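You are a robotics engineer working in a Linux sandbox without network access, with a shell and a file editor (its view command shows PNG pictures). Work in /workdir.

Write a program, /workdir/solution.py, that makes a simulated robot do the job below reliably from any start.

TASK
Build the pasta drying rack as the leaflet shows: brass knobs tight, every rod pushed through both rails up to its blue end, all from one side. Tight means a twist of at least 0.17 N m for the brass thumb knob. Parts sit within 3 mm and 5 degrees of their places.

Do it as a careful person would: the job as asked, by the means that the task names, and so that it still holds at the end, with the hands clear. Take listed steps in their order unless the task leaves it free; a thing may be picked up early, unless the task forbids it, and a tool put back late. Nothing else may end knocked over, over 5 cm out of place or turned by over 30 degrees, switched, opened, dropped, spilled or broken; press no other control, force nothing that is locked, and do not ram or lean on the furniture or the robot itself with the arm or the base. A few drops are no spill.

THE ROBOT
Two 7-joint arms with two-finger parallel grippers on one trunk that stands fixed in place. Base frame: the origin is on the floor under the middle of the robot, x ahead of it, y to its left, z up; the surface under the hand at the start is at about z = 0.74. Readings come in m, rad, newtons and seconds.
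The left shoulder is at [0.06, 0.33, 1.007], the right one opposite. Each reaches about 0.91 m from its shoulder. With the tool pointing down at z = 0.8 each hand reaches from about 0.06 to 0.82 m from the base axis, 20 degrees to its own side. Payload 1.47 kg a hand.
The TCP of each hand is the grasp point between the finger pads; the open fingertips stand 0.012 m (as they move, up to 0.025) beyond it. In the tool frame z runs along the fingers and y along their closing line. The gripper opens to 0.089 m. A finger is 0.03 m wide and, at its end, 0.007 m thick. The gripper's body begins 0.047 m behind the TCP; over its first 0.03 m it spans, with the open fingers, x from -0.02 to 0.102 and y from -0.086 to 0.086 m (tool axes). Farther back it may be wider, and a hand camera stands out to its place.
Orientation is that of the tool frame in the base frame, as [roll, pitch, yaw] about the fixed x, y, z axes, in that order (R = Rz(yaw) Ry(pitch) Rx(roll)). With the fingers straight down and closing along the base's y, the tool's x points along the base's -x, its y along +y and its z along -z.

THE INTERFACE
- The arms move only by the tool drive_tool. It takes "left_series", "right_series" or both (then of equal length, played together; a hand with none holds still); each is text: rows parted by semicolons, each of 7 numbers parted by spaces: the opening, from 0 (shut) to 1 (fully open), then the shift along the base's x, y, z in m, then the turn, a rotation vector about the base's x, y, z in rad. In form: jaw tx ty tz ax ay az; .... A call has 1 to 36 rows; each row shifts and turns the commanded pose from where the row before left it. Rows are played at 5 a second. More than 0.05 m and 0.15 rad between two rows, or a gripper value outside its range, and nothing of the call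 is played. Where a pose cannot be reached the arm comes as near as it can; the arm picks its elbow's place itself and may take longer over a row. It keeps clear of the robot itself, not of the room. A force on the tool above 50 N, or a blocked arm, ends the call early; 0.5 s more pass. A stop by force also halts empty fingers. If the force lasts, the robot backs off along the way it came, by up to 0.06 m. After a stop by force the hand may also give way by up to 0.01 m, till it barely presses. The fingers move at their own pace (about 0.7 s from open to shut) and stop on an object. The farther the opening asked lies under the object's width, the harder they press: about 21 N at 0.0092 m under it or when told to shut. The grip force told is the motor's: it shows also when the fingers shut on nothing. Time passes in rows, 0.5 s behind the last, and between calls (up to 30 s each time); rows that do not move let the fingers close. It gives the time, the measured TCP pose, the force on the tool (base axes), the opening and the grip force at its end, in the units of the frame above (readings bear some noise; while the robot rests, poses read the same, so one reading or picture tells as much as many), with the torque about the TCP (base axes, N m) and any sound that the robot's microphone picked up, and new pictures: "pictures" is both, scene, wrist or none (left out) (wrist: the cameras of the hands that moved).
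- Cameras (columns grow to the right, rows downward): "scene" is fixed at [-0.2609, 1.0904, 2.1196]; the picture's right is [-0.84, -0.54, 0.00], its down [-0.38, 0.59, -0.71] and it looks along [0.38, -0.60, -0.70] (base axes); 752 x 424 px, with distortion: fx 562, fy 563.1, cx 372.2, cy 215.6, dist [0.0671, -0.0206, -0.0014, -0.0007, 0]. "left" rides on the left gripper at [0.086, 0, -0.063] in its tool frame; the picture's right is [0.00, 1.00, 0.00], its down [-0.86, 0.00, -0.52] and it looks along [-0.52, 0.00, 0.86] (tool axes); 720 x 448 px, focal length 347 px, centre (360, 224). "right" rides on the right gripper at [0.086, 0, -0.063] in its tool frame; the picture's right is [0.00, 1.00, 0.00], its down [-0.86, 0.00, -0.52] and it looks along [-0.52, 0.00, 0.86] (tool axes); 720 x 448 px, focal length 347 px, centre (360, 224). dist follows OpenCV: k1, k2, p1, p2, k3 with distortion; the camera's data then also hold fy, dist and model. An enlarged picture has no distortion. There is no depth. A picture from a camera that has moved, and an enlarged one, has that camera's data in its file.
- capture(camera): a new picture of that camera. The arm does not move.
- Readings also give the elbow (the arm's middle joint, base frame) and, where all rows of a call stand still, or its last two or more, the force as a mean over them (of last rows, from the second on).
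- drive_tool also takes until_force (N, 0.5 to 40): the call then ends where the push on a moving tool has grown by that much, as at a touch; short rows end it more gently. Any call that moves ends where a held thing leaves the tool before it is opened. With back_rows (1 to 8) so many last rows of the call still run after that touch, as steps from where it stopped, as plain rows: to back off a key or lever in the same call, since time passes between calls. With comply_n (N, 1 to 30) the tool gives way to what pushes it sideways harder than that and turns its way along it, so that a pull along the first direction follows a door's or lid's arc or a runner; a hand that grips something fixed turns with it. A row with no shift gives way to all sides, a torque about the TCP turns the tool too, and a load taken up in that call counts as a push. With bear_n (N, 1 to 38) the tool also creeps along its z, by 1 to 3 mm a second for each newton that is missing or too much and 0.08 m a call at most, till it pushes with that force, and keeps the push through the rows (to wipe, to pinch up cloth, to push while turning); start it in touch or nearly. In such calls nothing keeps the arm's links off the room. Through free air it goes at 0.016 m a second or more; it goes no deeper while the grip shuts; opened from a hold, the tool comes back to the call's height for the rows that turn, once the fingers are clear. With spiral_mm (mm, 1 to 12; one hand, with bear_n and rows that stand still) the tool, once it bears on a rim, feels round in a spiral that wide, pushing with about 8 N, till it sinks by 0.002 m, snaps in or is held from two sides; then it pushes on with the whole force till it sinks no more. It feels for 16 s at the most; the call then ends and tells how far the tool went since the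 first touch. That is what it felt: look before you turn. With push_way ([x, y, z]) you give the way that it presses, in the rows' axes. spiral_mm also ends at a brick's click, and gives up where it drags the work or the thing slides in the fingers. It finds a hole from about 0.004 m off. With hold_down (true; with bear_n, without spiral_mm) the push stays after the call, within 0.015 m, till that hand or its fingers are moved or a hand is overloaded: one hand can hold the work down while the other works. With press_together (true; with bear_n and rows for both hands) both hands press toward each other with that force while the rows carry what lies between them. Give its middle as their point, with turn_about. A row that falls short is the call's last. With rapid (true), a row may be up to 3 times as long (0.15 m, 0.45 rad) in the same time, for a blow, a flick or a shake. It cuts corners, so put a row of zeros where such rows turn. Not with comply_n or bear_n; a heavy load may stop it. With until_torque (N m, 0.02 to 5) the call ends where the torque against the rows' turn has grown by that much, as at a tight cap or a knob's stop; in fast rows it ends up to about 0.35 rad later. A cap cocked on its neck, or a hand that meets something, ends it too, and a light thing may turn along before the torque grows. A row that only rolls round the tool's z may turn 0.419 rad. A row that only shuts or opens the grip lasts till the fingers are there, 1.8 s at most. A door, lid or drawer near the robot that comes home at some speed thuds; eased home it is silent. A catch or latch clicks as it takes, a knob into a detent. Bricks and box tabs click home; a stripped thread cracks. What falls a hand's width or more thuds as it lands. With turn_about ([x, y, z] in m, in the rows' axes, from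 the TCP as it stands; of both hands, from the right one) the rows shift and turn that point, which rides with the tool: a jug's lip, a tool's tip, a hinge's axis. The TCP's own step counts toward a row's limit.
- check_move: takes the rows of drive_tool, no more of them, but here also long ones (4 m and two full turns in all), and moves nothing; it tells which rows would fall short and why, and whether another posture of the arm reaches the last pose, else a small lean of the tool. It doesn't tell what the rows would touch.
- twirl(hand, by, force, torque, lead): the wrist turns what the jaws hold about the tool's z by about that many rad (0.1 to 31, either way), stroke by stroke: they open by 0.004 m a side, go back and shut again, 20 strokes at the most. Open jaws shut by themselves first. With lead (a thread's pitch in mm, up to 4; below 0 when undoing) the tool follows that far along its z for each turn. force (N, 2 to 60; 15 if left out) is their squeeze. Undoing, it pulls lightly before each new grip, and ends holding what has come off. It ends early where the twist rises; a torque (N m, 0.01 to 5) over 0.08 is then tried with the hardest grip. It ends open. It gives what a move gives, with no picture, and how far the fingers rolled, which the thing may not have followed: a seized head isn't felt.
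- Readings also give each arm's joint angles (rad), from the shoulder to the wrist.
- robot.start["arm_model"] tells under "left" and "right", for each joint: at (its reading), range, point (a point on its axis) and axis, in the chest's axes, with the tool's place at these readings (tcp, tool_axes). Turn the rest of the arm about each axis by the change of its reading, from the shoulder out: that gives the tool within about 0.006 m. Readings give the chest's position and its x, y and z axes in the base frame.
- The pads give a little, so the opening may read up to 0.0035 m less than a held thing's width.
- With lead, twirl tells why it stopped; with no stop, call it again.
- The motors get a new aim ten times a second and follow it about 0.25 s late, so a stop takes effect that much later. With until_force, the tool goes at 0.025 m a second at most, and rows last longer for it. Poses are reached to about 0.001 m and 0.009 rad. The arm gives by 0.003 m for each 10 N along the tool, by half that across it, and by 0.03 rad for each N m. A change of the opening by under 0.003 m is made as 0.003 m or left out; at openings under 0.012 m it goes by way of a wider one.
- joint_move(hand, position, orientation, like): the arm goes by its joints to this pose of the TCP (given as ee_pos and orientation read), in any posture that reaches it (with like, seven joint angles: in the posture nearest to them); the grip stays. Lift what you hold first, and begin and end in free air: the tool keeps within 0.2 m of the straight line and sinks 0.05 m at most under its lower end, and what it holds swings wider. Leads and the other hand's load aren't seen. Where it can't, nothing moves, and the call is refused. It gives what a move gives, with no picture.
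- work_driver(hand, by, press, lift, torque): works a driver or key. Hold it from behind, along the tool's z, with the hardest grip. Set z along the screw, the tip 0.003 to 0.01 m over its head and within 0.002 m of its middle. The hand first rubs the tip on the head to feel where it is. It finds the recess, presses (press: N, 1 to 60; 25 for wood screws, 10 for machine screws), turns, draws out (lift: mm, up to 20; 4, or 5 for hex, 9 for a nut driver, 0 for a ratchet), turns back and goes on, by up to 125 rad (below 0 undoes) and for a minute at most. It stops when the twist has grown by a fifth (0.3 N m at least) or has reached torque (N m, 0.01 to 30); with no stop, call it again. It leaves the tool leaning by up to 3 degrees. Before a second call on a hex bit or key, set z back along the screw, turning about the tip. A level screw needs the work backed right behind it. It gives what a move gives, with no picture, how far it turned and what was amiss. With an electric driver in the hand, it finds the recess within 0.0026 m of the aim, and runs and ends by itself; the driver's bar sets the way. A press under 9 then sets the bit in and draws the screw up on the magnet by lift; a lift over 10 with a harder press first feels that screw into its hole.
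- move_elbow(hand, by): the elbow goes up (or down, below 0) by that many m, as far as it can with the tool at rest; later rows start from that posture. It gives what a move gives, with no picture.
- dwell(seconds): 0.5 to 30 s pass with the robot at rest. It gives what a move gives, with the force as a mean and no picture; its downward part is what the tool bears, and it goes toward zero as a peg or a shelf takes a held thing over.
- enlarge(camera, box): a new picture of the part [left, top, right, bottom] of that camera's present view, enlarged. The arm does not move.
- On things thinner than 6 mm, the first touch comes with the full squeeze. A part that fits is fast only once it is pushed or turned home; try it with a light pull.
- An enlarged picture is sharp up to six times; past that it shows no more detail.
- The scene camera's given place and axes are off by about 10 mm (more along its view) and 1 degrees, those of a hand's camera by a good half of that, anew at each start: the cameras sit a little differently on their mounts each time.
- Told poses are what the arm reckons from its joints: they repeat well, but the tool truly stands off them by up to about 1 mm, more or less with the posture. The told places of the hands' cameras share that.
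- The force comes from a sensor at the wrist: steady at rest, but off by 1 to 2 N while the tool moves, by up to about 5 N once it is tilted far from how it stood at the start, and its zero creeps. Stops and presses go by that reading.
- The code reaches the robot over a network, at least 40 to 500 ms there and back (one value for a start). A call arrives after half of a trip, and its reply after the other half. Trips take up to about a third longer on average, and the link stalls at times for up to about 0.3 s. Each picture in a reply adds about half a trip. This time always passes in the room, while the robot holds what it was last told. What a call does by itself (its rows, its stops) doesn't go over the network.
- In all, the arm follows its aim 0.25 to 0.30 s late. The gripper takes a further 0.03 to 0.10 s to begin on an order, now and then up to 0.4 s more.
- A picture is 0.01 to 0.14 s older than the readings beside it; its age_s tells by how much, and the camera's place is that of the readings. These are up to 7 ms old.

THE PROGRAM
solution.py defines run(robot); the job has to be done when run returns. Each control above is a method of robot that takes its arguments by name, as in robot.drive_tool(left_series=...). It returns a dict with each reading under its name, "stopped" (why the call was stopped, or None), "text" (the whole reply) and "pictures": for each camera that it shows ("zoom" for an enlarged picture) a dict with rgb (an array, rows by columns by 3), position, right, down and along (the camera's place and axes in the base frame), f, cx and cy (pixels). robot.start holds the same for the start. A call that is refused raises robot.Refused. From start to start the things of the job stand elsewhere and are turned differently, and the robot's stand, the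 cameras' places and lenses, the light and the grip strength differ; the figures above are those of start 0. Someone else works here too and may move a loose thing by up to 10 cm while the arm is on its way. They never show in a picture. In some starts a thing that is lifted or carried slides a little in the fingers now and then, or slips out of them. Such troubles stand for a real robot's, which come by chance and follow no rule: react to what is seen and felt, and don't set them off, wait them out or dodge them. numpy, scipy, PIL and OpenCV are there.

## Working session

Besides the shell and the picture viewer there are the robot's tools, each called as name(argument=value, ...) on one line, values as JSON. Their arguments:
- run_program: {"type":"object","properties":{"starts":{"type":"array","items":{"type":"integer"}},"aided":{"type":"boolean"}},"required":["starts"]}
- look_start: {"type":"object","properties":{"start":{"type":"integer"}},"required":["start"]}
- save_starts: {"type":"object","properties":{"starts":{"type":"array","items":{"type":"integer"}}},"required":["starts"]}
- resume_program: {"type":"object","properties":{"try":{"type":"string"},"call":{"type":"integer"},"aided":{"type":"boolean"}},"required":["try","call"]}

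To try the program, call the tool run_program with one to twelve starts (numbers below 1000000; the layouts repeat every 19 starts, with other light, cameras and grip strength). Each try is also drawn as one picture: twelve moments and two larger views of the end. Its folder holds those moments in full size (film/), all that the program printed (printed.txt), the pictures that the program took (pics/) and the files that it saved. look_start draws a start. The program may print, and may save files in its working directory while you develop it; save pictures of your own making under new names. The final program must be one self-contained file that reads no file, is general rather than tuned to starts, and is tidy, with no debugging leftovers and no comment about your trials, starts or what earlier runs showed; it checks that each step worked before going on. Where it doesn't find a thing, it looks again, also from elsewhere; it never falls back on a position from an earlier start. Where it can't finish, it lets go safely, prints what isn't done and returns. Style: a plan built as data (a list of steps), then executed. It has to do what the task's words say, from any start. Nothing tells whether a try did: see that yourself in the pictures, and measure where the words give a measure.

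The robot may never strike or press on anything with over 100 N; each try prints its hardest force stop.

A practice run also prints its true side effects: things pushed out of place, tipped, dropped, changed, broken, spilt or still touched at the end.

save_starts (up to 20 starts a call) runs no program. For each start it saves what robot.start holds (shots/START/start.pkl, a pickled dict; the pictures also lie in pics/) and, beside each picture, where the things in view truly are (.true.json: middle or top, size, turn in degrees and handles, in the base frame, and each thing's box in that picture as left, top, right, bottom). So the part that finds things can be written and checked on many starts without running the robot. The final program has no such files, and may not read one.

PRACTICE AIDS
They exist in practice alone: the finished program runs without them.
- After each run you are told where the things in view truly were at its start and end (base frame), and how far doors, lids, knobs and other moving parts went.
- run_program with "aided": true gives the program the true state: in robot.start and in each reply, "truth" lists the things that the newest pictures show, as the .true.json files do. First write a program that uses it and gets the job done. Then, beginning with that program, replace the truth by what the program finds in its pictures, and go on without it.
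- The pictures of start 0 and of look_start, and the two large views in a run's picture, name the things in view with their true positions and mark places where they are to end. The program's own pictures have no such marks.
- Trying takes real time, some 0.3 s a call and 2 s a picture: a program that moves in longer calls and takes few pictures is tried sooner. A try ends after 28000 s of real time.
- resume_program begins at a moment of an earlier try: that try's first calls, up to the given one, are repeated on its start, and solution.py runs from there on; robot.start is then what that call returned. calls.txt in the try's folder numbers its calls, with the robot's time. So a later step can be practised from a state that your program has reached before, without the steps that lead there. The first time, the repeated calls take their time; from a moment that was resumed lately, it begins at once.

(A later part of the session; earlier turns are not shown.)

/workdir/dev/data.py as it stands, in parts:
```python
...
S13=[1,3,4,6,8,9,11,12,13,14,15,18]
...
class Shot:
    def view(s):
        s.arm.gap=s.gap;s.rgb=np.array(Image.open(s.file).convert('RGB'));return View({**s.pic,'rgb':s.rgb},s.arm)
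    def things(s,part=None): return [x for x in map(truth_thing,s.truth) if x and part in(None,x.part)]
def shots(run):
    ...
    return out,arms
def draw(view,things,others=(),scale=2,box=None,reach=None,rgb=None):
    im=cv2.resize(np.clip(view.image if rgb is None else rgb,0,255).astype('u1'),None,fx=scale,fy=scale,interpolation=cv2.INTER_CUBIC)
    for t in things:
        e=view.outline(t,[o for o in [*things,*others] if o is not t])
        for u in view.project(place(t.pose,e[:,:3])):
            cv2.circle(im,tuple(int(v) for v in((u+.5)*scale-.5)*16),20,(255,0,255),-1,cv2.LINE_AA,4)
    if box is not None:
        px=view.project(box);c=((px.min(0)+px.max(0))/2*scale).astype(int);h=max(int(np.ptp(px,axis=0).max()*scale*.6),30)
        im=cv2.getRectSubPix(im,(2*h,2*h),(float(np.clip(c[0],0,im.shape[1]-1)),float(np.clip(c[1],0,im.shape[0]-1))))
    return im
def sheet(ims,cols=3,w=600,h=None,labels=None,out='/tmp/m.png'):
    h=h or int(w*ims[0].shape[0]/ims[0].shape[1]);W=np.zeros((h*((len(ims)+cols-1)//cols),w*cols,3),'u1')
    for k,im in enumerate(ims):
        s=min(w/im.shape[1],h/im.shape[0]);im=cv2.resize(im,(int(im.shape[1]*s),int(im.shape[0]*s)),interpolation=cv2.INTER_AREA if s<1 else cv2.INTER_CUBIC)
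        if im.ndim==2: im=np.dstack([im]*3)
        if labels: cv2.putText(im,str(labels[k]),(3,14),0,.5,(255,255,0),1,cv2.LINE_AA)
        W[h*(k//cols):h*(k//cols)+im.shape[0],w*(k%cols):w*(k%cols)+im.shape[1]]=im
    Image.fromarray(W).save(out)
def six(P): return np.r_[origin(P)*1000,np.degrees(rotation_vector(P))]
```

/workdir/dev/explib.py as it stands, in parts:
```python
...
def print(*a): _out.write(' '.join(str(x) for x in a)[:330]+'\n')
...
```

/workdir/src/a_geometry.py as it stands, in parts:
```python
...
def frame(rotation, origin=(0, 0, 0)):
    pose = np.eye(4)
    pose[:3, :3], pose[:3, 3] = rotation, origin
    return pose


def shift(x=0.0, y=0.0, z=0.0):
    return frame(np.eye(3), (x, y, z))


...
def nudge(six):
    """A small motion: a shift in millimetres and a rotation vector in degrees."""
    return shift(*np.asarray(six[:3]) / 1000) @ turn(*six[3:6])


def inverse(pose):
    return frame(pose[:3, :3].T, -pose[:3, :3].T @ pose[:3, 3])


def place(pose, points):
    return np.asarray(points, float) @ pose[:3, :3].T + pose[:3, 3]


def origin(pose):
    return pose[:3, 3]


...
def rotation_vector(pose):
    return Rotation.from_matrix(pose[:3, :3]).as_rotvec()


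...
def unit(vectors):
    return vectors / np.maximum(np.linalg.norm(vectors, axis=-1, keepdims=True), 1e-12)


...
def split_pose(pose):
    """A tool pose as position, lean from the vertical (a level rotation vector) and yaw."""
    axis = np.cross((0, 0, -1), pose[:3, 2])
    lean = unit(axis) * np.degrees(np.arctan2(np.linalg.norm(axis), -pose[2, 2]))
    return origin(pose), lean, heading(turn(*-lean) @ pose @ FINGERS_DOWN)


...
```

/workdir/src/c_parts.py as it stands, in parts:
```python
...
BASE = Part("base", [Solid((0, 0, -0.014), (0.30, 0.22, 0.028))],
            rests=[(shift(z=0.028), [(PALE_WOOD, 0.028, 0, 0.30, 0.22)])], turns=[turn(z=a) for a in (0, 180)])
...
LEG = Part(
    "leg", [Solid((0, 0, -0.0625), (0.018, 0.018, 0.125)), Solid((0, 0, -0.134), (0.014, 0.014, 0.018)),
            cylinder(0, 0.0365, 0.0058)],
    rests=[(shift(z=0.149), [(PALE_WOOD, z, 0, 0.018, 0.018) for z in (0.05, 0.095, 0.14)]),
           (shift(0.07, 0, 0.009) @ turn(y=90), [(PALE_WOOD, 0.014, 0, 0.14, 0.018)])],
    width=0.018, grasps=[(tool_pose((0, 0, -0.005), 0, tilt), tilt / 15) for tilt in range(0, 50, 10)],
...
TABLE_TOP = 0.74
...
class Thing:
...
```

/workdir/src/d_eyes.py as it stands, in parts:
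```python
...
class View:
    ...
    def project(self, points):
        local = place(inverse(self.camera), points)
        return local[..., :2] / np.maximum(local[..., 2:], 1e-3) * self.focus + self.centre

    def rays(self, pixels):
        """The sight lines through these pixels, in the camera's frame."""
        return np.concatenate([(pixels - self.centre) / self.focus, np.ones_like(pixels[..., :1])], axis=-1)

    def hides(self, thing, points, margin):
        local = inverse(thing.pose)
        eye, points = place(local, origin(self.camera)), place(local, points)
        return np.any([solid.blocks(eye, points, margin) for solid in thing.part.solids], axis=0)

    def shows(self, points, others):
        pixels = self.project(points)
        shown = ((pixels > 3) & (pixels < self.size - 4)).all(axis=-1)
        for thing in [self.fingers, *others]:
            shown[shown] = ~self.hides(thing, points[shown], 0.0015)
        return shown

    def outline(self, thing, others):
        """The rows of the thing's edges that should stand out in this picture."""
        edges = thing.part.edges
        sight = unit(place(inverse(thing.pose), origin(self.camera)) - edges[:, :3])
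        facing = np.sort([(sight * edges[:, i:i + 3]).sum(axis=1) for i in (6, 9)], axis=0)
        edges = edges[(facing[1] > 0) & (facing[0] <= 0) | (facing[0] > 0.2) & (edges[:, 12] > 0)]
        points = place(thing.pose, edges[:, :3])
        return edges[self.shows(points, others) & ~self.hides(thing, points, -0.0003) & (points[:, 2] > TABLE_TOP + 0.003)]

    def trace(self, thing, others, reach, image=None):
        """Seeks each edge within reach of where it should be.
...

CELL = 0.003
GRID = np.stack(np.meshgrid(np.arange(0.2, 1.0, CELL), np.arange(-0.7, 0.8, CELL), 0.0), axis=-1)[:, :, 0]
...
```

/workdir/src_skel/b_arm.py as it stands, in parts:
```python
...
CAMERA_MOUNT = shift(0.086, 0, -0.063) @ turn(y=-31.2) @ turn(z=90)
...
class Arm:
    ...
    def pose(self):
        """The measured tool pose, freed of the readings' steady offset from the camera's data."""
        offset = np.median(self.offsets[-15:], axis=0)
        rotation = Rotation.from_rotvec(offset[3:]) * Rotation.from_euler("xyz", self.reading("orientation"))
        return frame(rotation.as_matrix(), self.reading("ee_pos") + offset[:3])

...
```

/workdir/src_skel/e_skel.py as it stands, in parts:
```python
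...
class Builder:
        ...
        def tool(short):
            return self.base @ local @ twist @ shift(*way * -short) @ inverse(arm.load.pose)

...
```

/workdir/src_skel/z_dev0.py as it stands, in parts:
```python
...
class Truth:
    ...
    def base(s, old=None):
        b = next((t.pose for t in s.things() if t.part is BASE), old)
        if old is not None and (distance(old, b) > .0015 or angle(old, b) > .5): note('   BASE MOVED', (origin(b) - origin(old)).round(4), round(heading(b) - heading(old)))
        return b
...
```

```bash
cd /workdir/dev && cat > t_lens.py <<'E'
from data import *
from scipy.optimize import least_squares
keys=set()
for n in S13:
    S,arms=shots(f'013_start{n}')
    keys|={(tuple(s.pic),s.pic['f']) for s in S if not s.zoom}
    for h,arm in arms.items():
        ss=[s for s in S if s.tag in('cal',) and s.side==h];obs=[];offs=[]
        for s in ss:
            v=s.view();b=s.things(BASE)[0];m,sup=fit([b],[v],[],(20,20,2,.3,.3,20),(.008,.004,.002,.0015));b2=Thing(BASE,m@b.pose)
            P,pl,c=v.trace(b2,[],.0015);ok=c>8;obs.append((v,place(inverse(b2.pose),P[ok]),pl[ok],b2.pose))
        def res(x):
            r=[]
            for i,(v,P,pl,B) in enumerate(obs):
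                Q=place(inverse(v.camera)@B@nudge(x[4+6*i:]),P);u=Q[:,:2]/Q[:,2:];u=u*(1+x[0]/100+x[1]/100*(u**2).sum(1,keepdims=True))+x[2:4]/347
                r.append((u*pl[:,:2]).sum(1)+pl[:,2])
            return np.r_[np.concatenate(r)*347,(x[4:].reshape(-1,6)/(20,20,1,.1,.1,10)).ravel()*.3,x[:4]*.01]
        r0=np.median(abs(res(np.zeros(34))));o=least_squares(res,np.zeros(34),loss='cauchy',f_scale=.5)
        print(n,h,'f%,k1%,cx,cy',o.x[:4].round(2),'med',r0.round(3),np.median(abs(o.fun)).round(3))
print(keys)
E
python3 t_lens.py
```

```text
1 left f%,k1%,cx,cy [ 0.04 -0.27 -1.14  0.13] med 0.065 0.056
1 right f%,k1%,cx,cy [ 0.03  0.03  0.48 -0.31] med 0.047 0.044
3 left f%,k1%,cx,cy [ 0.11 -0.26 -0.1  -0.47] med 0.077 0.076
3 right f%,k1%,cx,cy [ 0.12 -0.18  0.81 -0.63] med 0.073 0.066
4 left f%,k1%,cx,cy [ 0.03 -0.09  0.33 -0.15] med 0.051 0.058
4 right f%,k1%,cx,cy [ 0.1  -0.12 -0.34 -0.6 ] med 0.059 0.066
6 left f%,k1%,cx,cy [ 0.02 -0.05 -0.14 -0.04] med 0.057 0.056
6 right f%,k1%,cx,cy [ 0.09 -0.21  0.17 -0.33] med 0.054 0.06
8 left f%,k1%,cx,cy [ 0.06 -0.1  -0.3  -0.61] med 0.059 0.06
8 right f%,k1%,cx,cy [-0.01  0.06 -0.11 -0.3 ] med 0.058 0.061
9 left f%,k1%,cx,cy [ 0.09 -0.07 -0.06 -0.36] med 0.045 0.048
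9 right f%,k1%,cx,cy [-0.03  0.09  0.17 -0.15] med 0.053 0.049
11 left f%,k1%,cx,cy [ 0.01  0.07 -0.22 -0.24] med 0.056 0.056
11 right f%,k1%,cx,cy [ 0.09 -0.32 -0.51 -0.29] med 0.074 0.069
12 left f%,k1%,cx,cy [-0.1   0.09  0.62  0.24] med 0.064 0.064
12 right f%,k1%,cx,cy [ 0.14 -0.27  0.35 -0.4 ] med 0.056 0.053
13 left f%,k1%,cx,cy [-0.02  0.01  0.1  -0.06] med 0.05 0.053
13 right f%,k1%,cx,cy [ 0.04 -0.19  0.44  0.12] med 0.053 0.051
14 left f%,k1%,cx,cy [-0.05  0.09  0.   -0.37] med 0.065 0.06
14 right f%,k1%,cx,cy [ 0.15 -0.34  0.5  -0.18] med 0.063 0.061
15 left f%,k1%,cx,cy [-0.03  0.14  0.05 -0.21] med 0.056 0.055
15 right f%,k1%,cx,cy [-0.01 -0.12 -0.01  0.32] med 0.057 0.051
18 left f%,k1%,cx,cy [ 0.07 -0.21 -0.74 -0.06] med 0.049 0.049
18 right f%,k1%,cx,cy [ 0.04  0.1   0.5  -0.27] med 0.055 0.054
{(('position', 'right', 'down', 'along', 'f', 'cx', 'cy', 'age_s'), 347.0)}
```

```bash
cd /workdir/dev && cat > t5.py <<'E'
from data import *
for n in (1,12,15):
    S,arms=shots(f'013_start{n}');print('start',n);mounted=[]
    for s in S:
        if s.zoom or s.side!='left' or s.tag not in('cal','hover leg','after leg','hover rail','hover knob','pulled','faredge'): continue
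        v=s.view();b=s.things(BASE)[0];oth=[t for t in s.things() if t.part is not BASE]
        m,sup=fit([b],[v],oth,(20,20,3,.3,.3,20),(.008,.004,.002,.0015))
        m2,sup2=fit([b],[v],oth,(20,20,1,.01,.01,20),(.008,.004,.002,.0015))
        print(f'{s.tag:11s}',(origin(v.tool)).round(2),round(split_pose(v.tool)[2]),six(inverse(b.pose)@m@b.pose).round(2),round(sup,2),six(inverse(b.pose)@m2@b.pose)[[0,1,2,5]].round(2),round(sup2,2),len(v.outline(b,oth)))
E
python3 t5.py
```

```text
start 1
cal         [0.36 0.01 1.04] 133 [ 2.41 -0.72  0.18 -0.06  0.06  0.97] 1.0 [ 2.36 -0.75  0.18  0.99] 1.0 84
cal         [ 0.44 -0.08  1.02] 23 [ 2.33 -0.83  0.07  0.08 -0.13  1.06] 1.0 [ 2.46 -0.78  0.15  1.08] 1.0 68
cal         [ 0.44 -0.12  0.98] 93 [ 2.16 -0.94  0.02 -0.   -0.12  1.08] 0.94 [ 2.33 -1.01  0.07  1.11] 0.96 67
cal         [ 0.37 -0.07  0.96] 173 [ 2.07 -0.79 -0.21 -0.01 -0.1   1.  ] 1.0 [ 2.2  -0.79 -0.18  1.  ] 1.0 58
cal         [ 0.44 -0.08  1.02] -117 [ 2.25 -0.82 -0.07  0.03 -0.06  1.04] 1.0 [ 2.32 -0.84 -0.12  1.03] 1.0 75
hover leg   [ 0.57 -0.15  0.92] 96 [ 0.68 -2.58 -0.18  0.   -0.02  1.14] 0.94 [ 0.69 -2.59 -0.19  1.14] 0.94 36
after leg   [ 0.57 -0.15  0.96] 96 [ 1.18 -1.9  -0.26 -0.05  0.    1.09] 0.94 [ 1.17 -1.98 -0.25  1.09] 0.95 61
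hover leg   [0.56 0.02 0.92] -175 [ 3.09 -1.94 -0.4   0.05  0.09  0.9 ] 0.95 [ 3.12 -1.89 -0.4   0.94] 0.93 56
after leg   [0.55 0.02 0.96] -174 [ 2.84 -1.98 -0.62  0.23  0.03  1.  ] 0.97 [ 2.78 -1.84 -0.84  1.01] 0.9 75
hover leg   [ 0.32 -0.18  0.92] 96 [ 1.28  0.56  0.79  0.05 -0.03  1.04] 0.91 [1.3  0.54 0.86 1.07] 0.91 46
after leg   [ 0.32 -0.17  0.96] 96 [ 1.61  0.79  0.65 -0.02 -0.14  1.17] 0.98 [1.7  0.7  0.82 1.21] 0.96 59
hover leg   [ 0.3  -0.    0.92] 96 [ 3.33  0.97  0.04 -0.   -0.01  1.14] 1.0 [3.33 0.99 0.   1.15] 1.0 27
after leg   [ 0.3  -0.    0.96] 96 [3.33 0.75 0.05 0.   0.   1.14] 1.0 [3.32 0.77 0.01 1.14] 1.0 28
hover rail  [ 0.45 -0.16  0.97] -174 [ 1.29 -0.39 -0.02  0.    0.    1.14] 1.0 [ 1.29 -0.39 -0.    1.14] 1.0 26
hover rail  [0.43 0.01 0.97] -174 [ 3.76  0.11 -0.06  0.02 -0.01  0.99] 0.97 [ 3.84  0.17 -0.01  0.99] 0.97 29
hover knob  [ 0.57 -0.15  0.97] 141 [ 0.74 -1.88 -1.34 -0.04 -0.04  0.86] 0.9 [ 1.27 -2.53 -0.44  1.12] 0.82 24
hover knob  [0.55 0.02 0.97] 157 [ 1.75  0.12  2.22 -0.03  0.05  0.88] 0.7 [ 3.18 -1.68 -0.9   0.98] 0.95 41
start 12
cal         [0.47 0.07 1.04] 148 [ 1.55  0.27 -0.73 -0.04  0.09 -0.47] 1.0 [ 1.46  0.24 -0.75 -0.46] 1.0 84
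cal         [0.57 0.01 1.02] 38 [ 1.59  0.08 -1.03  0.02  0.11 -0.46] 1.0 [ 1.45  0.11 -1.03 -0.48] 1.0 76
cal         [ 0.58 -0.04  0.98] 108 [ 1.88  0.14 -1.14 -0.08  0.09 -0.56] 1.0 [ 1.76 -0.09 -0.99 -0.63] 1.0 62
cal         [ 0.51 -0.    0.96] -172 [ 1.49  0.03 -1.13 -0.06  0.   -0.49] 1.0 [ 1.52 -0.   -1.05 -0.5 ] 1.0 64
cal         [0.57 0.01 1.02] -102 [ 1.56  0.04 -1.   -0.02 -0.03 -0.45] 1.0 [ 1.59  0.04 -0.89 -0.44] 1.0 84
faredge     [ 0.67 -0.01  0.94] 167 [ 1.39  1.03 -1.07 -0.    0.01 -0.49] 1.0 [ 1.41  1.02 -0.92 -0.48] 1.0 41
pulled      [0.47 0.05 1.01] 145 [ 1.13 -0.14 -1.12 -0.    0.04  0.01] 1.0 [ 1.07 -0.15 -1.07  0.  ] 1.0 73
hover leg   [ 0.64 -0.1   0.92] 168 [-0.49  1.   -1.62 -0.03  0.01 -0.06] 0.89 [-0.82  0.58 -1.1   0.03] 0.89 29
after leg   [ 0.64 -0.1   0.96] 168 [-0.42  0.64 -1.41 -0.02  0.02  0.01] 0.93 [-0.56  0.59 -1.18 -0.01] 0.93 43
hover leg   [0.68 0.07 0.92] 169 [ 0.63  0.48 -0.55 -0.02  0.11  0.  ] 0.93 [ 0.71  0.5  -0.46  0.01] 0.93 44
after leg   [0.68 0.07 0.96] 168 [ 0.13  0.87 -0.78 -0.13 -0.02  0.06] 0.95 [ 0.55  0.83 -0.59  0.04] 0.93 57
hover leg   [ 0.39 -0.05  0.92] 168 [ 0.77 -0.29 -1.28 -0.03 -0.02  0.01] 1.0 [ 0.9  -0.33 -1.1   0.03] 1.0 31
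after leg   [ 0.39 -0.05  0.96] 168 [ 1.19 -0.55 -1.55 -0.02 -0.03  0.01] 1.0 [ 1.32 -0.62 -1.31  0.01] 1.0 32
hover leg   [0.43 0.12 0.92] 169 [ 0.83 -0.16 -0.5  -0.01  0.    0.02] 1.0 [ 0.89 -0.14 -0.37 -0.  ] 1.0 31
after leg   [0.43 0.12 0.96] 168 [ 0.76 -0.41 -0.42  0.02 -0.    0.02] 1.0 [ 0.8  -0.35 -0.34  0.03] 1.0 32
hover rail  [ 0.52 -0.07  0.97] 168 [ 1.87 -1.36 -0.04 -0.07 -0.05 -0.04] 1.0 [ 2.07 -1.48 -0.01 -0.  ] 1.0 28
hover rail  [0.55 0.09 0.97] 168 [ 0.74  0.35 -0.01 -0.01  0.01  0.1 ] 0.96 [ 0.72  0.34 -0.    0.11] 0.96 28
hover knob  [ 0.64 -0.1   0.98] 153 [-0.1   0.8  -2.03 -0.03  0.02 -0.05] 1.0 [ 0.73 -0.24 -0.93  0.41] 0.85 26
hover knob  [0.68 0.07 0.97] 124 [ 0.01  0.54 -0.9  -0.17  0.05  0.06] 0.92 [ 0.04  0.55 -0.5   0.06] 0.92 40
start 15
cal         [0.5  0.14 1.04] 156 [-0.17 -1.99 -1.18 -0.08 -0.06  0.86] 1.0 [-0.13 -2.02 -1.05  0.85] 1.0 84
cal         [0.61 0.09 1.02] 47 [-0.07 -2.04 -1.01 -0.15  0.02  0.83] 1.0 [-0.09 -2.12 -1.06  0.84] 1.0 77
cal         [0.63 0.05 0.98] 116 [-0.   -2.11 -1.19 -0.06 -0.05  0.78] 1.0 [ 0.07 -2.18 -1.2   0.8 ] 1.0 61
cal         [0.55 0.07 0.95] -164 [-0.28 -2.06 -1.34 -0.05 -0.05  0.86] 1.0 [-0.2  -2.09 -1.26  0.85] 1.0 68
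cal         [0.61 0.09 1.02] -94 [ 0.25 -1.98 -0.79  0.01  0.04  0.87] 1.0 [ 0.2  -1.98 -0.73  0.87] 1.0 84
faredge     [0.71 0.07 0.94] 169 [-1.16 -3.29 -1.38 -0.01 -0.04  0.79] 1.0 [-1.16 -3.27 -1.11  0.76] 1.0 38
pulled      [0.48 0.12 1.01] 153 [-0.97 -1.92 -1.23 -0.03  0.01  0.56] 1.0 [-0.97 -1.94 -1.18  0.55] 1.0 73
hover leg   [ 0.67 -0.01  0.92] 170 [-1.74 -2.88 -1.41 -0.02  0.05  0.61] 0.98 [-1.69 -3.02 -1.26  0.62] 0.94 53
after leg   [ 0.67 -0.01  0.96] 170 [-1.73 -3.14 -1.39 -0.02  0.05  0.64] 0.97 [-1.74 -3.19 -1.28  0.61] 0.95 60
hover leg   [0.7  0.16 0.92] 170 [-0.08 -2.87 -0.88  0.04 -0.02  0.52] 0.95 [-0.08 -2.77 -0.8   0.51] 0.95 59
after leg   [0.7  0.16 0.96] 170 [ 0.   -2.9  -1.1  -0.08 -0.06  0.58] 0.98 [ 0.05 -2.92 -0.98  0.56] 0.99 83
hover leg   [0.41 0.03 0.92] 170 [-1.49 -0.37 -0.66  0.01 -0.02  0.59] 1.0 [-1.43 -0.39 -0.59  0.6 ] 1.0 34
after leg   [0.41 0.03 0.96] 169 [-1.37 -0.52 -0.79  0.01 -0.02  0.55] 1.0 [-1.28 -0.56 -0.64  0.56] 1.0 34
hover leg   [0.44 0.2  0.92] 170 [ 0.17 -0.79 -0.86  0.03 -0.01  0.61] 1.0 [ 0.26 -0.75 -0.71  0.61] 1.0 29
after leg   [0.44 0.2  0.96] 170 [ 0.05 -0.93 -0.78  0.03 -0.01  0.62] 1.0 [ 0.1  -0.89 -0.7   0.61] 1.0 31
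hover rail  [0.54 0.01 0.97] 170 [-1.   -2.29 -0.   -0.02 -0.02  0.53] 1.0 [-0.93 -2.32 -0.    0.54] 1.0 28
hover rail  [0.54 0.01 0.97] 170 [ 4.99 -6.92  6.32  0.03 -0.    0.55] 0.81 [-0.62 -2.38 -0.    0.52] 0.58 48
hover rail  [0.54 0.01 0.97] 170 [-0.46 -2.46 -0.01  0.05  0.04  0.63] 0.97 [-0.6  -2.4  -0.    0.61] 1.0 28
hover rail  [0.57 0.18 0.97] 170 [ 1.1  -0.94  0.01 -0.03  0.02  0.47] 1.0 [ 1.01 -0.98  0.    0.49] 1.0 28
hover knob  [ 0.66 -0.01  0.97] 155 [-2.39 -3.22 -1.81  0.01 -0.05  0.51] 0.92 [-1.48 -3.59 -1.18  0.72] 0.95 43
hover knob  [0.69 0.16 0.98] 170 [-1.46 -4.17 -1.14  0.02 -0.05  0.62] 0.97 [-1.38 -3.96 -0.72  0.54] 0.85 33
```

```bash
cd /workdir/dev; cat > t6.py <<'E'
from data import *
from itertools import product
cube=np.array(list(product((-1,1),repeat=3)))
ims=[];lab=[]
for n in S13:
    S,arms=shots(f'013_start{n}');out=[]
    for s in [s for s in S if s.tag=='inspect leg'][:4]:
        v=s.view();legs=[l for l in s.things(LEG) if l.pose[2,3]<.891]
        k=min(legs,key=lambda k:k.pose[0,3]);t=Thing(LEG,shift(*np.random.randn(2)*.002)@k.pose)
        m,sup=fit([t],[v],[l for l in legs if l is not k],(20,20,1.5,.3,.3,10),(.006,.004,.002,.001));t.pose=m@t.pose
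        e=six(inverse(frame(np.eye(3),origin(k.pose)))@t.pose@inverse(frame(k.pose[:3,:3])))
        out.append(f'{e[[0,1,2,5]].round(1)} {sup:.2f}')
    print(n,*out)
    ims.append(draw(v,[t],scale=6,box=place(t.pose,cube*(.01,.01,.04)-(0,0,.01))))
sheet(ims,6,310,310)
E
python3 t6.py
```

```text
1 [ 2.6  0.   0.3 -0.6] 0.92 [ 2.2  0.3 -0.1  1. ] 0.78 [ 2.4  0.  -0.3  1.3] 0.68 [ 2.4  0.  -0.2  1.1] 0.73
3 [ 1.5 -0.5 -0.3 -0.4] 0.99 [ 1.7 -0.7 -0.3 -0.3] 0.97 [ 1.7 -0.9 -0.1 -0.1] 0.87 [ 1.7 -0.8 -0.1 -0.4] 0.91
4 [-5.1 -6.9  0.1 -2.2] 0.42 [-1.6  0.  -0.5  0.6] 0.92 [-1.4  0.  -0.2  0.5] 0.85 [-1.1 -0.8  0.1  6.4] 0.76
6 [ 2.9 -0.8 -0.2  1.2] 0.54 [-1.5 -0.5 -0.5  0.7] 0.82 [-0.8 -0.7  0.3 -0.6] 0.85 [-1.6 -0.7 -0.2 -0.2] 0.89
8 [-1.9 -1.1 -0.   0.1] 0.86 [-1.2 -0.7 -0.2 -0.4] 0.89 [-0.8 -0.9  0.3  0.3] 0.81 [-1.2 -1.1 -0.5  0.5] 0.94
9 [-1.5  0.6 -0.3 -0.9] 0.96 [-0.7  1.   0.4 -0.3] 0.84 [-1.1  0.9 -0.1 -0.4] 0.87 [-0.7  1.1  0.3  0.2] 0.86
11 [-1.7  1.  -0.2  0.1] 0.88 [-1.1  0.9 -0.4 -0. ] 0.95 [ 2.3  1.1 -0.1  0.5] 0.69 [-1.3  0.9 -0.5 -0.1] 0.90
12 [ 1.5  0.1  0.2 -0.1] 0.91 [ 1.5 -0.1 -0.3  0.9] 0.94 [ 1.8  0.3 -0.1 -0.8] 0.84 [ 2.1  0.4  0.  -0.8] 0.79
13 [-2.1 -1.8 -0.1 -3.5] 0.86 [-1.6 -1.7  0.2 -1.7] 0.96 [-1.5 -1.6  0.1 -0.9] 0.86 [-1.  -2.   0.5 -0.9] 0.91
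14 [-0.8  0.5  0.6 -0.4] 0.96 [ 0.4 -2.2 -0.1  9.3] 0.45 [-1.1  0.9 -0.2 -0.8] 0.91 [-1.1  1.  -0.2 -0.1] 0.96
15 [-1.  -2.2 -0.3  1.8] 0.86 [-0.8 -1.8  0.   0.3] 0.89 [-0.9 -1.7  0.3 -0. ] 0.99 [-1.1 -1.6 -0.6 -0.3] 0.87
18 [0.8 1.3 0.5 1.1] 0.96 [ 1.6  1.2 -0.  -2.3] 0.80 [ 1.5  1.   0.1 -0.7] 0.80 [1.5 0.8 0.2 1.2] 0.84
```

View /tmp/m.png

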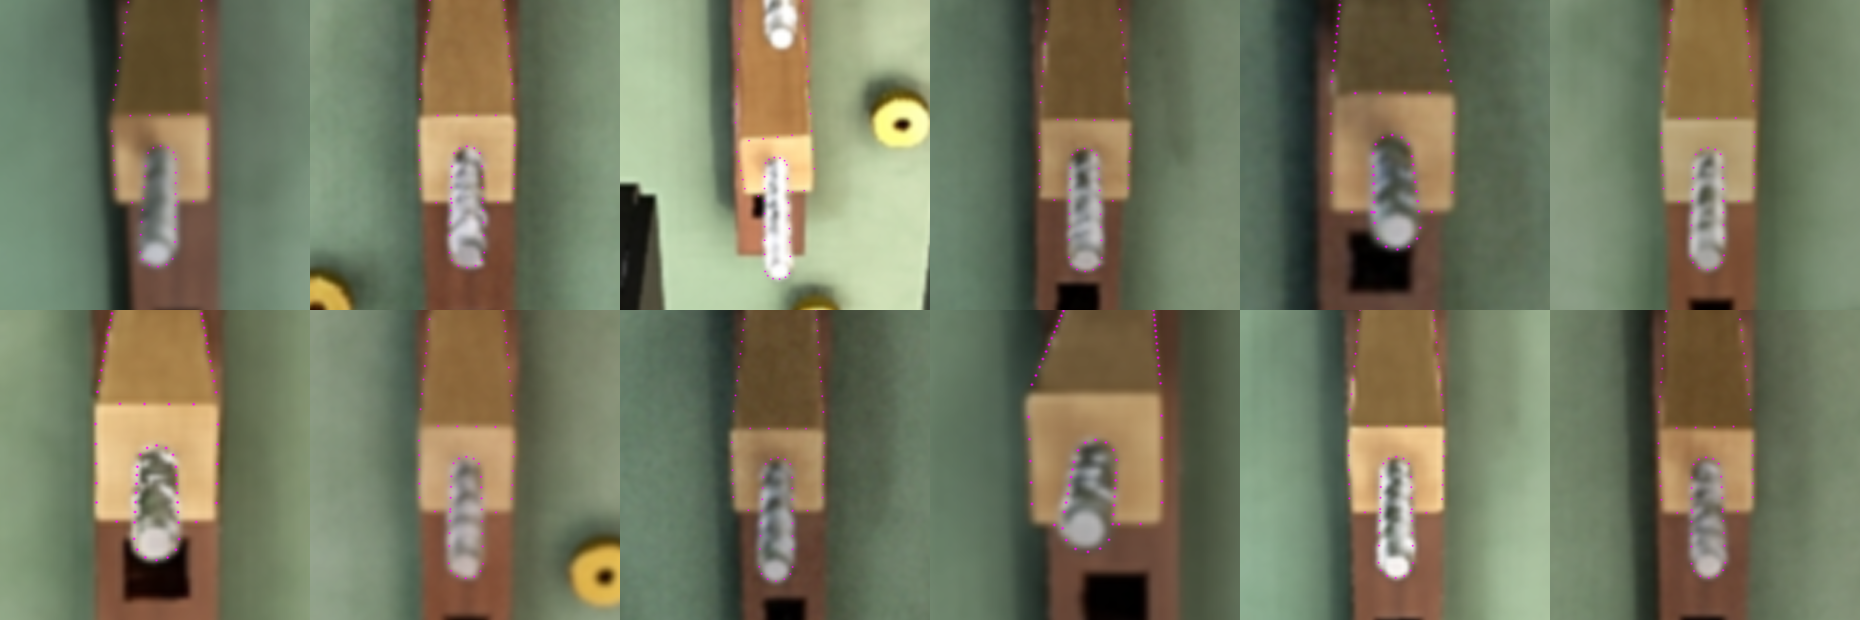

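```bash
cd /workdir && python3 - <<'E'
s=open('src/d_eyes.py').read()
a=s.index('    def outline(self, thing, others):'); b=s.index('CELL = 0.003')
new='''    def edges_of(self, thing, others):
        """Points and directions of those edges of the thing that should stand out in this picture."""
        edges = thing.part.edges
        sight = unit(place(inverse(thing.pose), origin(self.camera)) - edges[:, :3])
        facing = np.sort([(sight * edges[:, i:i + 3]).sum(axis=1) for i in (6, 9)], axis=0)
        edges = edges[(facing[1] > 0) & (facing[0] <= 0) | (facing[0] > 0.2) & (edges[:, 12] > 0)]
        points = place(thing.pose, edges[:, :3])
        shown = self.shows(points, others) & ~self.hides(thing, points, -0.0003) & (points[:, 2] > TABLE_TOP + 0.004)
        return np.hstack([points, edges[:, 3:6] @ thing.pose[:3, :3].T])[shown]


def sample(image, pixels):
    return cv2.remap(image, pixels.astype(np.float32), None, cv2.INTER_LINEAR, borderMode=cv2.BORDER_REPLICATE)


class Outline:
    """The edges that some things should show in a view."""

    def __init__(self, view, things, others):
        edges = np.vstack([view.edges_of(thing, [t for t in (*things, *others) if t is not thing]) for thing in things])
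        self.view, self.points, self.pixels = view, edges[:, :3], view.project(edges[:, :3])
        self.along = unit(view.project(self.points + 1e-4 * edges[:, 3:]) - self.pixels)
        self.across = self.along[:, ::-1] * (1, -1)
        self.scale = view.focus / np.linalg.norm(self.points - origin(view.camera), axis=1)

    def contrast(self, pixels, width):
        """The change of colour across the edges, were they at these pixels (one row of pixels for each case)."""
        apart = np.maximum(width * self.scale, 1)[:, None]
        change = sum(s * sample(self.view.image, pixels + apart * (s * self.across + t * self.along))
                     for s, t in product((-1, 1), (-0.6, 0.6)))
        return np.linalg.norm(change, axis=-1) / 2

    def merits(self, motions):
        """How well the edges would lie after each of these motions."""
        points = self.points @ motions[:, :3, :3].transpose(0, 2, 1) + motions[:, None, :3, 3]
        return np.tanh(self.contrast(self.view.project(points), 0.0009) / 30).sum(axis=1)

    def seek(self, reach):
        """Finds each edge within reach: the plane through the camera in which it is seen, and how clear it is."""
        span, steps = np.maximum(reach * self.scale, 2), np.linspace(-1, 1, 25)
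        contrast = self.contrast(self.pixels + np.outer(steps, span)[..., None] * self.across, reach / 12)
        peaks = (contrast[1:-1] >= contrast[:-2]) & (contrast[1:-1] > contrast[2:])
        best = np.argmax(peaks * np.sqrt(contrast[1:-1]) * np.exp(-0.7 * steps[1:-1, None] ** 2), axis=0)
        before, top, after = np.take_along_axis(contrast, best + np.arange(3)[:, None], axis=0)
        offset = steps[best + 1] + np.clip((after - before) / (2 * top - before - after + 1e-6), -1, 1) / 24
        found = self.pixels + (span * offset)[:, None] * self.across
        planes = unit(np.cross(self.view.rays(found), self.view.rays(found + self.along)))
        return planes, np.tanh(np.maximum(top - 3, 0) / 12) * peaks.any(axis=0)


def outlines(views, things, others):
    return [outline for outline in (Outline(view, things, others) for view in views) if len(outline.points)]


def refine(things, views, others, motion, guess, spread, reaches):
    """Improves the guess until the edges of the moved things lie on those seen; gives the share that were found."""
    def misses(guess):
        change = motion(guess) @ inverse(now)
        return np.concatenate([(place(inverse(line.view.camera) @ change, line.points) * plane).sum(axis=1)
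                               for line, plane in zip(lines, planes)])

    for reach in reaches:
        now = motion(guess)
        lines = outlines(views, [Thing(thing.part, now @ thing.pose) for thing in things], others)
        if sum(len(line.points) for line in lines) < 12:
            return 0.0, guess
        planes, clearness = zip(*(line.seek(reach) for line in lines))
        clearness = np.concatenate(clearness)
        for _ in range(4):
            miss = misses(guess)
            slopes = np.array([misses(guess + 0.01 * step) - miss for step in np.eye(len(guess))]).T / 0.01
            weights = clearness / (1 + (miss / (0.2 * reach)) ** 2) / (0.2 * reach + 4e-4) ** 2
            guess = guess - np.linalg.solve(slopes.T @ (slopes * weights[:, None]) + np.diag(np.power(spread, -2.0)),
                                            slopes.T @ (miss * weights) + guess / np.square(spread))
    return np.mean(clearness * np.exp(-(misses(guess) / 0.0008) ** 2)), guess


SCATTER = np.random.default_rng(0).normal(size=(3000, 6)) * np.linspace(0, 1.6, 3000)[:, None]


def fit(things, views, others, spread, pivot=None):
    """The motion that lays the things' edges best on those in the views, and the share of the edges found.

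    It is sought among nudges of the given spread in the pivot's frame.
    """
    pivot = shift(*origin(things[0].pose)) if pivot is None else pivot
    guesses = SCATTER * spread
    nudges = np.tile(np.eye(4), (len(guesses), 1, 1))
    nudges[:, :3, :3], nudges[:, :3, 3] = Rotation.from_rotvec(guesses[:, 3:], degrees=True).as_matrix(), guesses[:, :3] / 1000
    merits = sum((line.merits(pivot @ nudges @ inverse(pivot)) for line in outlines(views, things, others)), np.zeros(len(guesses)))
    results = [refine(things, views, others, lambda six: pivot @ nudge(six) @ inverse(pivot), guesses[i], spread,
                      (0.002, 0.0014, 0.001)) for i in (0, *np.argsort(-merits)[:3])]
    share, guess = max(results, key=lambda result: result[0])
    return pivot @ nudge(guess) @ inverse(pivot), share


def calibrate(arm, base, views):
    """Corrects the mount of the arm's camera, and the base's pose, by views of the base from several sides."""
    start = base.pose

    def motion(guess):
        arm.mount = CAMERA_MOUNT @ nudge(guess[6:])
        return start @ nudge(guess) @ inverse(start)

    share, guess = refine([base], views, [], motion, np.zeros(12), (20, 20, 0.5, 0.1, 0.1, 20, 10, 10, 10, 1, 1, 1),
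                          (0.04, 0.03, 0.02, 0.014, 0.008, 0.004, 0.002, 0.0015))
    base.pose = motion(guess) @ start
    return share


'''
s=s[:a]+new+s[b:]
open('src/d_eyes.py','w').write(s)
s=open('dev/data.py').read()
s=s.replace('''        e=view.outline(t,[o for o in [*things,*others] if o is not t])
        for u in view.project(place(t.pose,e[:,:3])):''','''        e=view.edges_of(t,[o for o in [*things,*others] if o is not t])
        for u in view.project(e[:,:3]):''').replace(',20,(255,0,255)',',dot*16,(255,0,255)').replace('reach=None,rgb=None','dot=2,rgb=None')
s+='''from itertools import product
cube=np.array(list(product((-1,1),repeat=3)))
def delta(A,B): return np.r_[(origin(B)-origin(A))*1000,np.degrees(rotation_vector(B@inverse(A)))]
'''
open('dev/data.py','w').write(s)
E
cd dev; sed -i 's/(20,20,1.5,.3,.3,10),(.006,.004,.002,.001))/(5,5,1,.3,.3,5))/; s/randn(2)\*.002/randn(2)*.003/' t6.py; time python3 t6.py
cat > t7.py <<'E'
from data import *
ims=[];lab=[]
for n in S13:
    S,arms=shots(f'013_start{n}');out=[]
    for i,s in enumerate(S):
        if s.tag!='hover leg' or s.zoom: continue
        v=s.view();V=[v,S[i+1].view()];t=Thing(LEG,v.tool@s.load);P0=t.pose
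        piv=v.tool@shift(z=.012);piv=frame((v.tool@s.load)[:3,:3],origin(piv))
        r=[]
        for views,off in ((V,0),(V,.015),(V[:1],.015)):
            t.pose=shift(z=off)@P0
            m,sup=fit([t],views,[],(1.5,.5,10,.3,2.5,.5),piv);t.pose=m@t.pose
            d=six(inverse(P0@shift(z=-.143))@t.pose@shift(z=-.143));r.append(f'{d[[0,1,2,4]].round(1)} {sup:.2f}')
            if off==0: im=draw(V[1],[t],scale=1);im2=draw(V[0],[t],scale=2,box=place(t.pose,[(0,0,.02),(0,0,-.143)]))
        out.append(' '.join(r))
        if len(out)==2 and len(ims)<18: ims+=[im[:,130:590],im2]
    print(n,*out,sep='\n   ')
sheet(ims,6,310,310)
E
time python3 t7.py
```

```text
1 [ 2.5  0.1  0.1 -0.5] 0.82 [2.4 0.2 0.1 1.1] 0.63 [ 2.4  0.  -0.2  0.9] 0.68 [ 2.4  0.  -0.1  1. ] 0.67
3 [ 1.5 -0.5 -0.1 -0.3] 0.92 [ 1.8 -0.7 -0.2 -0.2] 0.91 [ 1.8 -0.9 -0.1 -0.1] 0.81 [ 1.8 -0.8 -0.1 -0.5] 0.83
4 [-1.6 -0.1 -0.  -1.5] 0.87 [-1.5  0.1 -0.2  0.3] 0.83 [-1.4  0.  -0.2  0.4] 0.80 [-0.8 -0.8  0.1 -0.9] 0.78
6 [-1.3 -1.  -0.2  0.9] 0.77 [-1.4 -0.5 -0.2  0.6] 0.75 [-1.  -0.7  0.1 -0.5] 0.75 [-1.5 -0.7 -0.  -0.2] 0.76
8 [-1.9 -1.1 -0.   0.3] 0.83 [-1.2 -0.7 -0.1 -0.5] 0.83 [-0.9 -0.8  0.2  0.4] 0.71 [-1.1 -1.  -0.2  0.2] 0.81
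9 [-1.5  0.6 -0.1 -0.8] 0.90 [-0.8  0.9  0.1 -0.2] 0.76 [-1.   0.9 -0.1 -0.4] 0.78 [-0.7  1.1  0.2  0.1] 0.77
11 [-1.7  0.9 -0.1 -0.2] 0.87 [-1.1  0.9 -0.2  0.1] 0.88 [-1.3  1.1 -0.2  0.5] 0.78 [-1.2  0.9 -0.2 -0. ] 0.84
12 [ 1.5  0.1  0.1 -0.1] 0.91 [ 1.6  0.  -0.2  0.2] 0.85 [ 1.9  0.3 -0.1 -0.5] 0.73 [ 2.   0.4 -0.1 -0.7] 0.73
13 [-2.1 -1.8 -0.  -2.9] 0.85 [-1.6 -1.8  0.1 -1.2] 0.90 [-1.4 -1.6  0.2 -0.6] 0.74 [-1.4 -2.   0.2 -0.8] 0.77
14 [-0.8  0.5  0.2 -0.3] 0.89 [-0.6  1.1 -0.  -0.6] 0.83 [-1.   0.9 -0.  -0.7] 0.80 [-1.1  1.  -0.1  0. ] 0.87
15 [-0.9 -1.9 -0.   0.4] 0.80 [-0.8 -1.8  0.   0.5] 0.80 [-1.  -1.7  0.2  0. ] 0.87 [-0.8 -1.7 -0.2  0.2] 0.75
18 [0.9 1.3 0.2 0.7] 0.88 [ 1.6  1.2  0.  -1.6] 0.70 [ 1.6  0.9  0.1 -0.7] 0.70 [1.5 0.9 0.2 0.9] 0.71
1
   [-3.8 -0.2 -2.8  1.9] 0.75 [-1.9 -0.3 -1.7  0.8] 0.78 [-1.9 -0.4 -2.2  0.9] 0.82
   [-1.4  0.7 -1.1  0.7] 0.86 [-1.4  0.7 -1.   0.7] 0.86 [-1.4  0.6 -1.1  0.7] 0.85
   [-1.4 -0.7 -0.9  0.5] 0.85 [-1.5 -0.7 -0.8  0.4] 0.84 [-1.4 -0.9 -1.1  0.5] 0.85
   [-1.8  0.3 -1.2  0.7] 0.87 [-1.8  0.3 -1.   0.6] 0.87 [-1.8  0.1 -1.4  0.8] 0.87
3
   [-1.4 -0.  -1.9  0.3] 0.86 [-1.4  0.  -1.4  0.3] 0.86 [-1.4  0.1 -1.1  0.2] 0.86
   [-1.3  0.6 -0.7  0.6] 0.86 [-5.  -0.  -2.1  2.6] 0.80 [-5.1  0.1 -1.8  2.5] 0.77
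   [-1.1  0.7 -0.7  0.5] 0.88 [-1.1  0.7 -0.5  0.4] 0.88 [-1.1  0.6 -0.8  0.5] 0.86
   [-0.5  0.9 -0.6  0.2] 0.88 [-0.5  0.9 -0.5  0.2] 0.88 [-0.5  0.8 -0.7  0.3] 0.88
   [ 0.2  0.9 -0.6 -0.1] 0.89 [ 0.2  0.9 -0.4 -0.1] 0.89 [ 0.3  0.8 -0.7 -0. ] 0.87
   [ 0.9  0.9 -0.5 -0.4] 0.88 [ 0.8  0.9 -0.3 -0.5] 0.87 [ 0.8  0.8 -0.5 -0.4] 0.87
   [-1.2  1.3  0.2  0.3] 0.87 [-1.3  1.3  0.5  0.2] 0.87 [-6.4  0.8 -0.4  2.8] 0.73
4
   [-1.  -0.6  1.   0.9] 0.74 [-1.  -0.6  1.3  0.8] 0.74 [-1.1 -0.7  1.8  0.7] 0.75
   [ 1.7  0.1 -0.3 -0.3] 0.87 [-2.4 -0.6  0.   1.5] 0.77 [-2.3  0.2  0.4  1.2] 0.73
   [ 1.9 -0.   1.  -0.5] 0.88 [-4.3  0.   0.4  2.3] 0.75 [-4.4  0.3  0.7  2.1] 0.73
   [ 1.5  0.3  0.7 -0.3] 0.89 [ 1.4  0.2  0.9 -0.4] 0.89 [ 1.4  0.2  1.1 -0.4] 0.86
6
   [ 2.   0.3  1.1 -0.3] 0.87 [ 1.8  0.3  1.6 -0.4] 0.86 [ 1.5  0.3  2.1 -0.4] 0.81
   [ 1.6  0.7  0.8 -0.4] 0.80 [-4.6  0.3  0.2  2.5] 0.72 [-4.7 -0.3  0.6  2.3] 0.70
   [ 2.1 -0.1  0.5 -0.4] 0.83 [-5.8  0.6  0.4  2.8] 0.60 [-6.7  0.6  4.6  3.2] 0.61
   [ 1.4  0.8  1.3 -0.5] 0.80 [-0.7  0.7  5.9  0.4] 0.75 [-4.8  0.7  0.1  2.5] 0.69
8
   [ 2.6  0.2 -4.5  0.4] 0.90 [ 2.5  0.2 -2.5  0.3] 0.87 [ 1.8 -0.6  9.9 -0.4] 0.75
   [ 1.6  0.4  0.8 -0.1] 0.81 [-2.6  0.2 -0.1  1.9] 0.67 [-3.7 -0.6  0.4  2.1] 0.67
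   [ 1.8  0.8  0.8 -0.4] 0.85 [-2.3  0.4 10.5  1.4] 0.70 [ 1.4  0.6  1.5 -0.5] 0.78
   [-2.9  0.4 -1.8  1.7] 0.77 [-2.9  0.4 -1.8  1.7] 0.77 [-2.9  0.5 -1.2  1.5] 0.74
9
   [ 2.1 -0.3 -0.6 -0.2] 0.84 [ 1.9 -0.3  0.3 -0.3] 0.83 [ 1.6 -0.4  2.4 -0.5] 0.83
   [ 1.6 -0.1  0.8 -0.2] 0.84 [-4.1 -0.5  0.4  2.1] 0.70 [-4.1 -0.4  0.4  2.1] 0.68
   [ 1.7 -0.4  1.2 -0.4] 0.81 [-4.   0.2  0.3  2.2] 0.66 [-4.   0.5  0.4  2.2] 0.70
   [ 1.7  0.2 -0.5 -0.4] 0.86 [-4.   0.6 -1.1  2.1] 0.70 [-4.1  0.4 -0.8  2.1] 0.71
11
   [-1.2 -0.7 -0.9  1.6] 0.88 [-1.3 -0.7 -0.7  1.6] 0.88 [-1.7 -0.6  1.6  1.2] 0.82
   [ 1.4 -0.7  2.2 -0.1] 0.87 [ 1.2 -0.7  2.7 -0.2] 0.86 [ 1.2 -0.7  3.1 -0.3] 0.85
   [ 1.5 -0.1  1.7 -0.4] 0.85 [ 1.3 -0.1  2.1 -0.5] 0.85 [ 1.4 -0.1  2.2 -0.6] 0.82
   [ 1.4 -0.8  1.9 -0.2] 0.86 [-2.8 -1.2  0.9  1.8] 0.72 [-2.9 -1.   1.2  1.7] 0.77
12
   [-0.4  0.  -3.   0.4] 0.86 [-2.5 -0.3 -4.5  1.6] 0.76 [-2.7 -0.3 -4.3  1.6] 0.76
   [-0.9 -0.3 -2.3  0.5] 0.84 [-3.6 -0.3 -3.6  2. ] 0.83 [-3.5 -0.2 -3.3  1.9] 0.81
   [-0.5 -0.1 -1.1  0.2] 0.84 [-0.6 -0.1 -1.   0.2] 0.84 [-0.6 -0.  -1.1  0.3] 0.83
   [-1.8  0.2 -0.2  0.8] 0.76 [-3.8  0.1 -7.4  1.7] 0.74 [-1.1  0.1 -2.   0.5] 0.84
13
   [ 2.   1.2  0.5 -0. ] 0.80 [ 1.3  1.1 -7.6  0.1] 0.73 [ 1.1  1.   2.7 -0.2] 0.71
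   [ 2.3  0.9 -0.2 -0.4] 0.81 [ 1.9  0.9  1.2 -0.2] 0.80 [ 1.5  0.7  2.1 -0.4] 0.77
   [  0.6   0.9 -22.5  -0.1] 0.76 [  0.5   0.9 -22.2  -0.1] 0.76 [  0.1   0.6 -20.8  -0.2] 0.72
   [ 1.9  1.2  0.9 -0.3] 0.81 [ 6.   1.  -9.1 -2.9] 0.68 [-4.6  0.3  1.1  2.1] 0.62
14
   [ 2.  -0.3 -1.3 -0. ] 0.80 [ 1.9 -0.3 -0.9  0.1] 0.82 [ 1.3 -0.1  1.9 -0.2] 0.69
   [ 2.9 -0.4 -0.8 -0.3] 0.81 [ 2.6 -0.3  0.7 -0.4] 0.79 [ 2.1  0.1  1.8 -0.5] 0.72
   [ 3.9 -0.3 -1.  -0.7] 0.83 [ 3.8 -0.3 -0.3 -0.8] 0.81 [ 2.8 -0.2  3.9 -0.9] 0.70
   [ 1.  -0.1  1.   0.1] 0.84 [ 1.  -0.1  1.1  0. ] 0.84 [-4.2 -0.1  0.6  2.4] 0.71
   [ 1.6  0.   1.  -0.2] 0.86 [ 1.6  0.   1.2 -0.2] 0.86 [ 1.5  0.1  1.3 -0.3] 0.83
   [ 1.8 -0.2  0.9 -0.2] 0.87 [ 1.7 -0.2  1.1 -0.3] 0.86 [-1.9 -0.4  1.1  1.1] 0.69
   [-1.7 -0.1 -0.3  1.5] 0.77 [-1.6 -0.1 -0.5  1.6] 0.77 [-1.7 -0.   0.2  1.4] 0.78
15
   [ 1.6  1.4  0.8 -0.2] 0.89 [ 1.5  1.4  1.2 -0.2] 0.89 [ 1.2  1.2  1.7 -0.3] 0.83
   [ 1.3  0.7 -1.3 -0.2] 0.82 [-4.9  1.  -1.9  2.5] 0.78 [-4.9  1.  -1.6  2.4] 0.79
   [ 1.8  1.   0.3 -0.4] 0.81 [ 1.6  1.   0.9 -0.5] 0.80 [ 1.5  0.8  1.2 -0.6] 0.76
   [ 1.8  0.7  0.8 -0.5] 0.90 [ 1.8  0.7  1.  -0.5] 0.89 [ 1.7  0.7  1.1 -0.6] 0.88
18
   [-0.2 -0.6 -2.2  0.2] 0.80 [-2.6 -0.2 -3.3  1.6] 0.77 [-2.8 -0.2 -1.9  1.4] 0.74
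   [-1.1  0.2 -3.8  1.1] 0.78 [-1.7  0.2 -3.8  1.3] 0.78 [-1.9  0.3 -2.5  1. ] 0.75
   [ 0.  -0.1 -0.8  0.3] 0.84 [-6.  -0.7 -1.4  3. ] 0.77 [-6.2 -0.4 -0.9  2.8] 0.75
   [-0.6 -0.2 -0.7  0.3] 0.84 [-0.6 -0.2 -0.4  0.3] 0.84 [-0.8 -0.2 -0.6  0.4] 0.82
   [-0.   0.2 -0.6  0.1] 0.89 [-0.1  0.2 -0.4  0. ] 0.89 [-0.1  0.1 -0.7  0.1] 0.88
   [-0.7 -0.3 -0.7  0.3] 0.89 [-0.7 -0.3 -0.5  0.2] 0.89 [-0.8 -0.3 -0.6  0.3] 0.89
real	0m5.266s
user	0m5.257s
sys	0m0.576s

real	0m14.382s
user	0m14.776s
sys	0m0.505s
```

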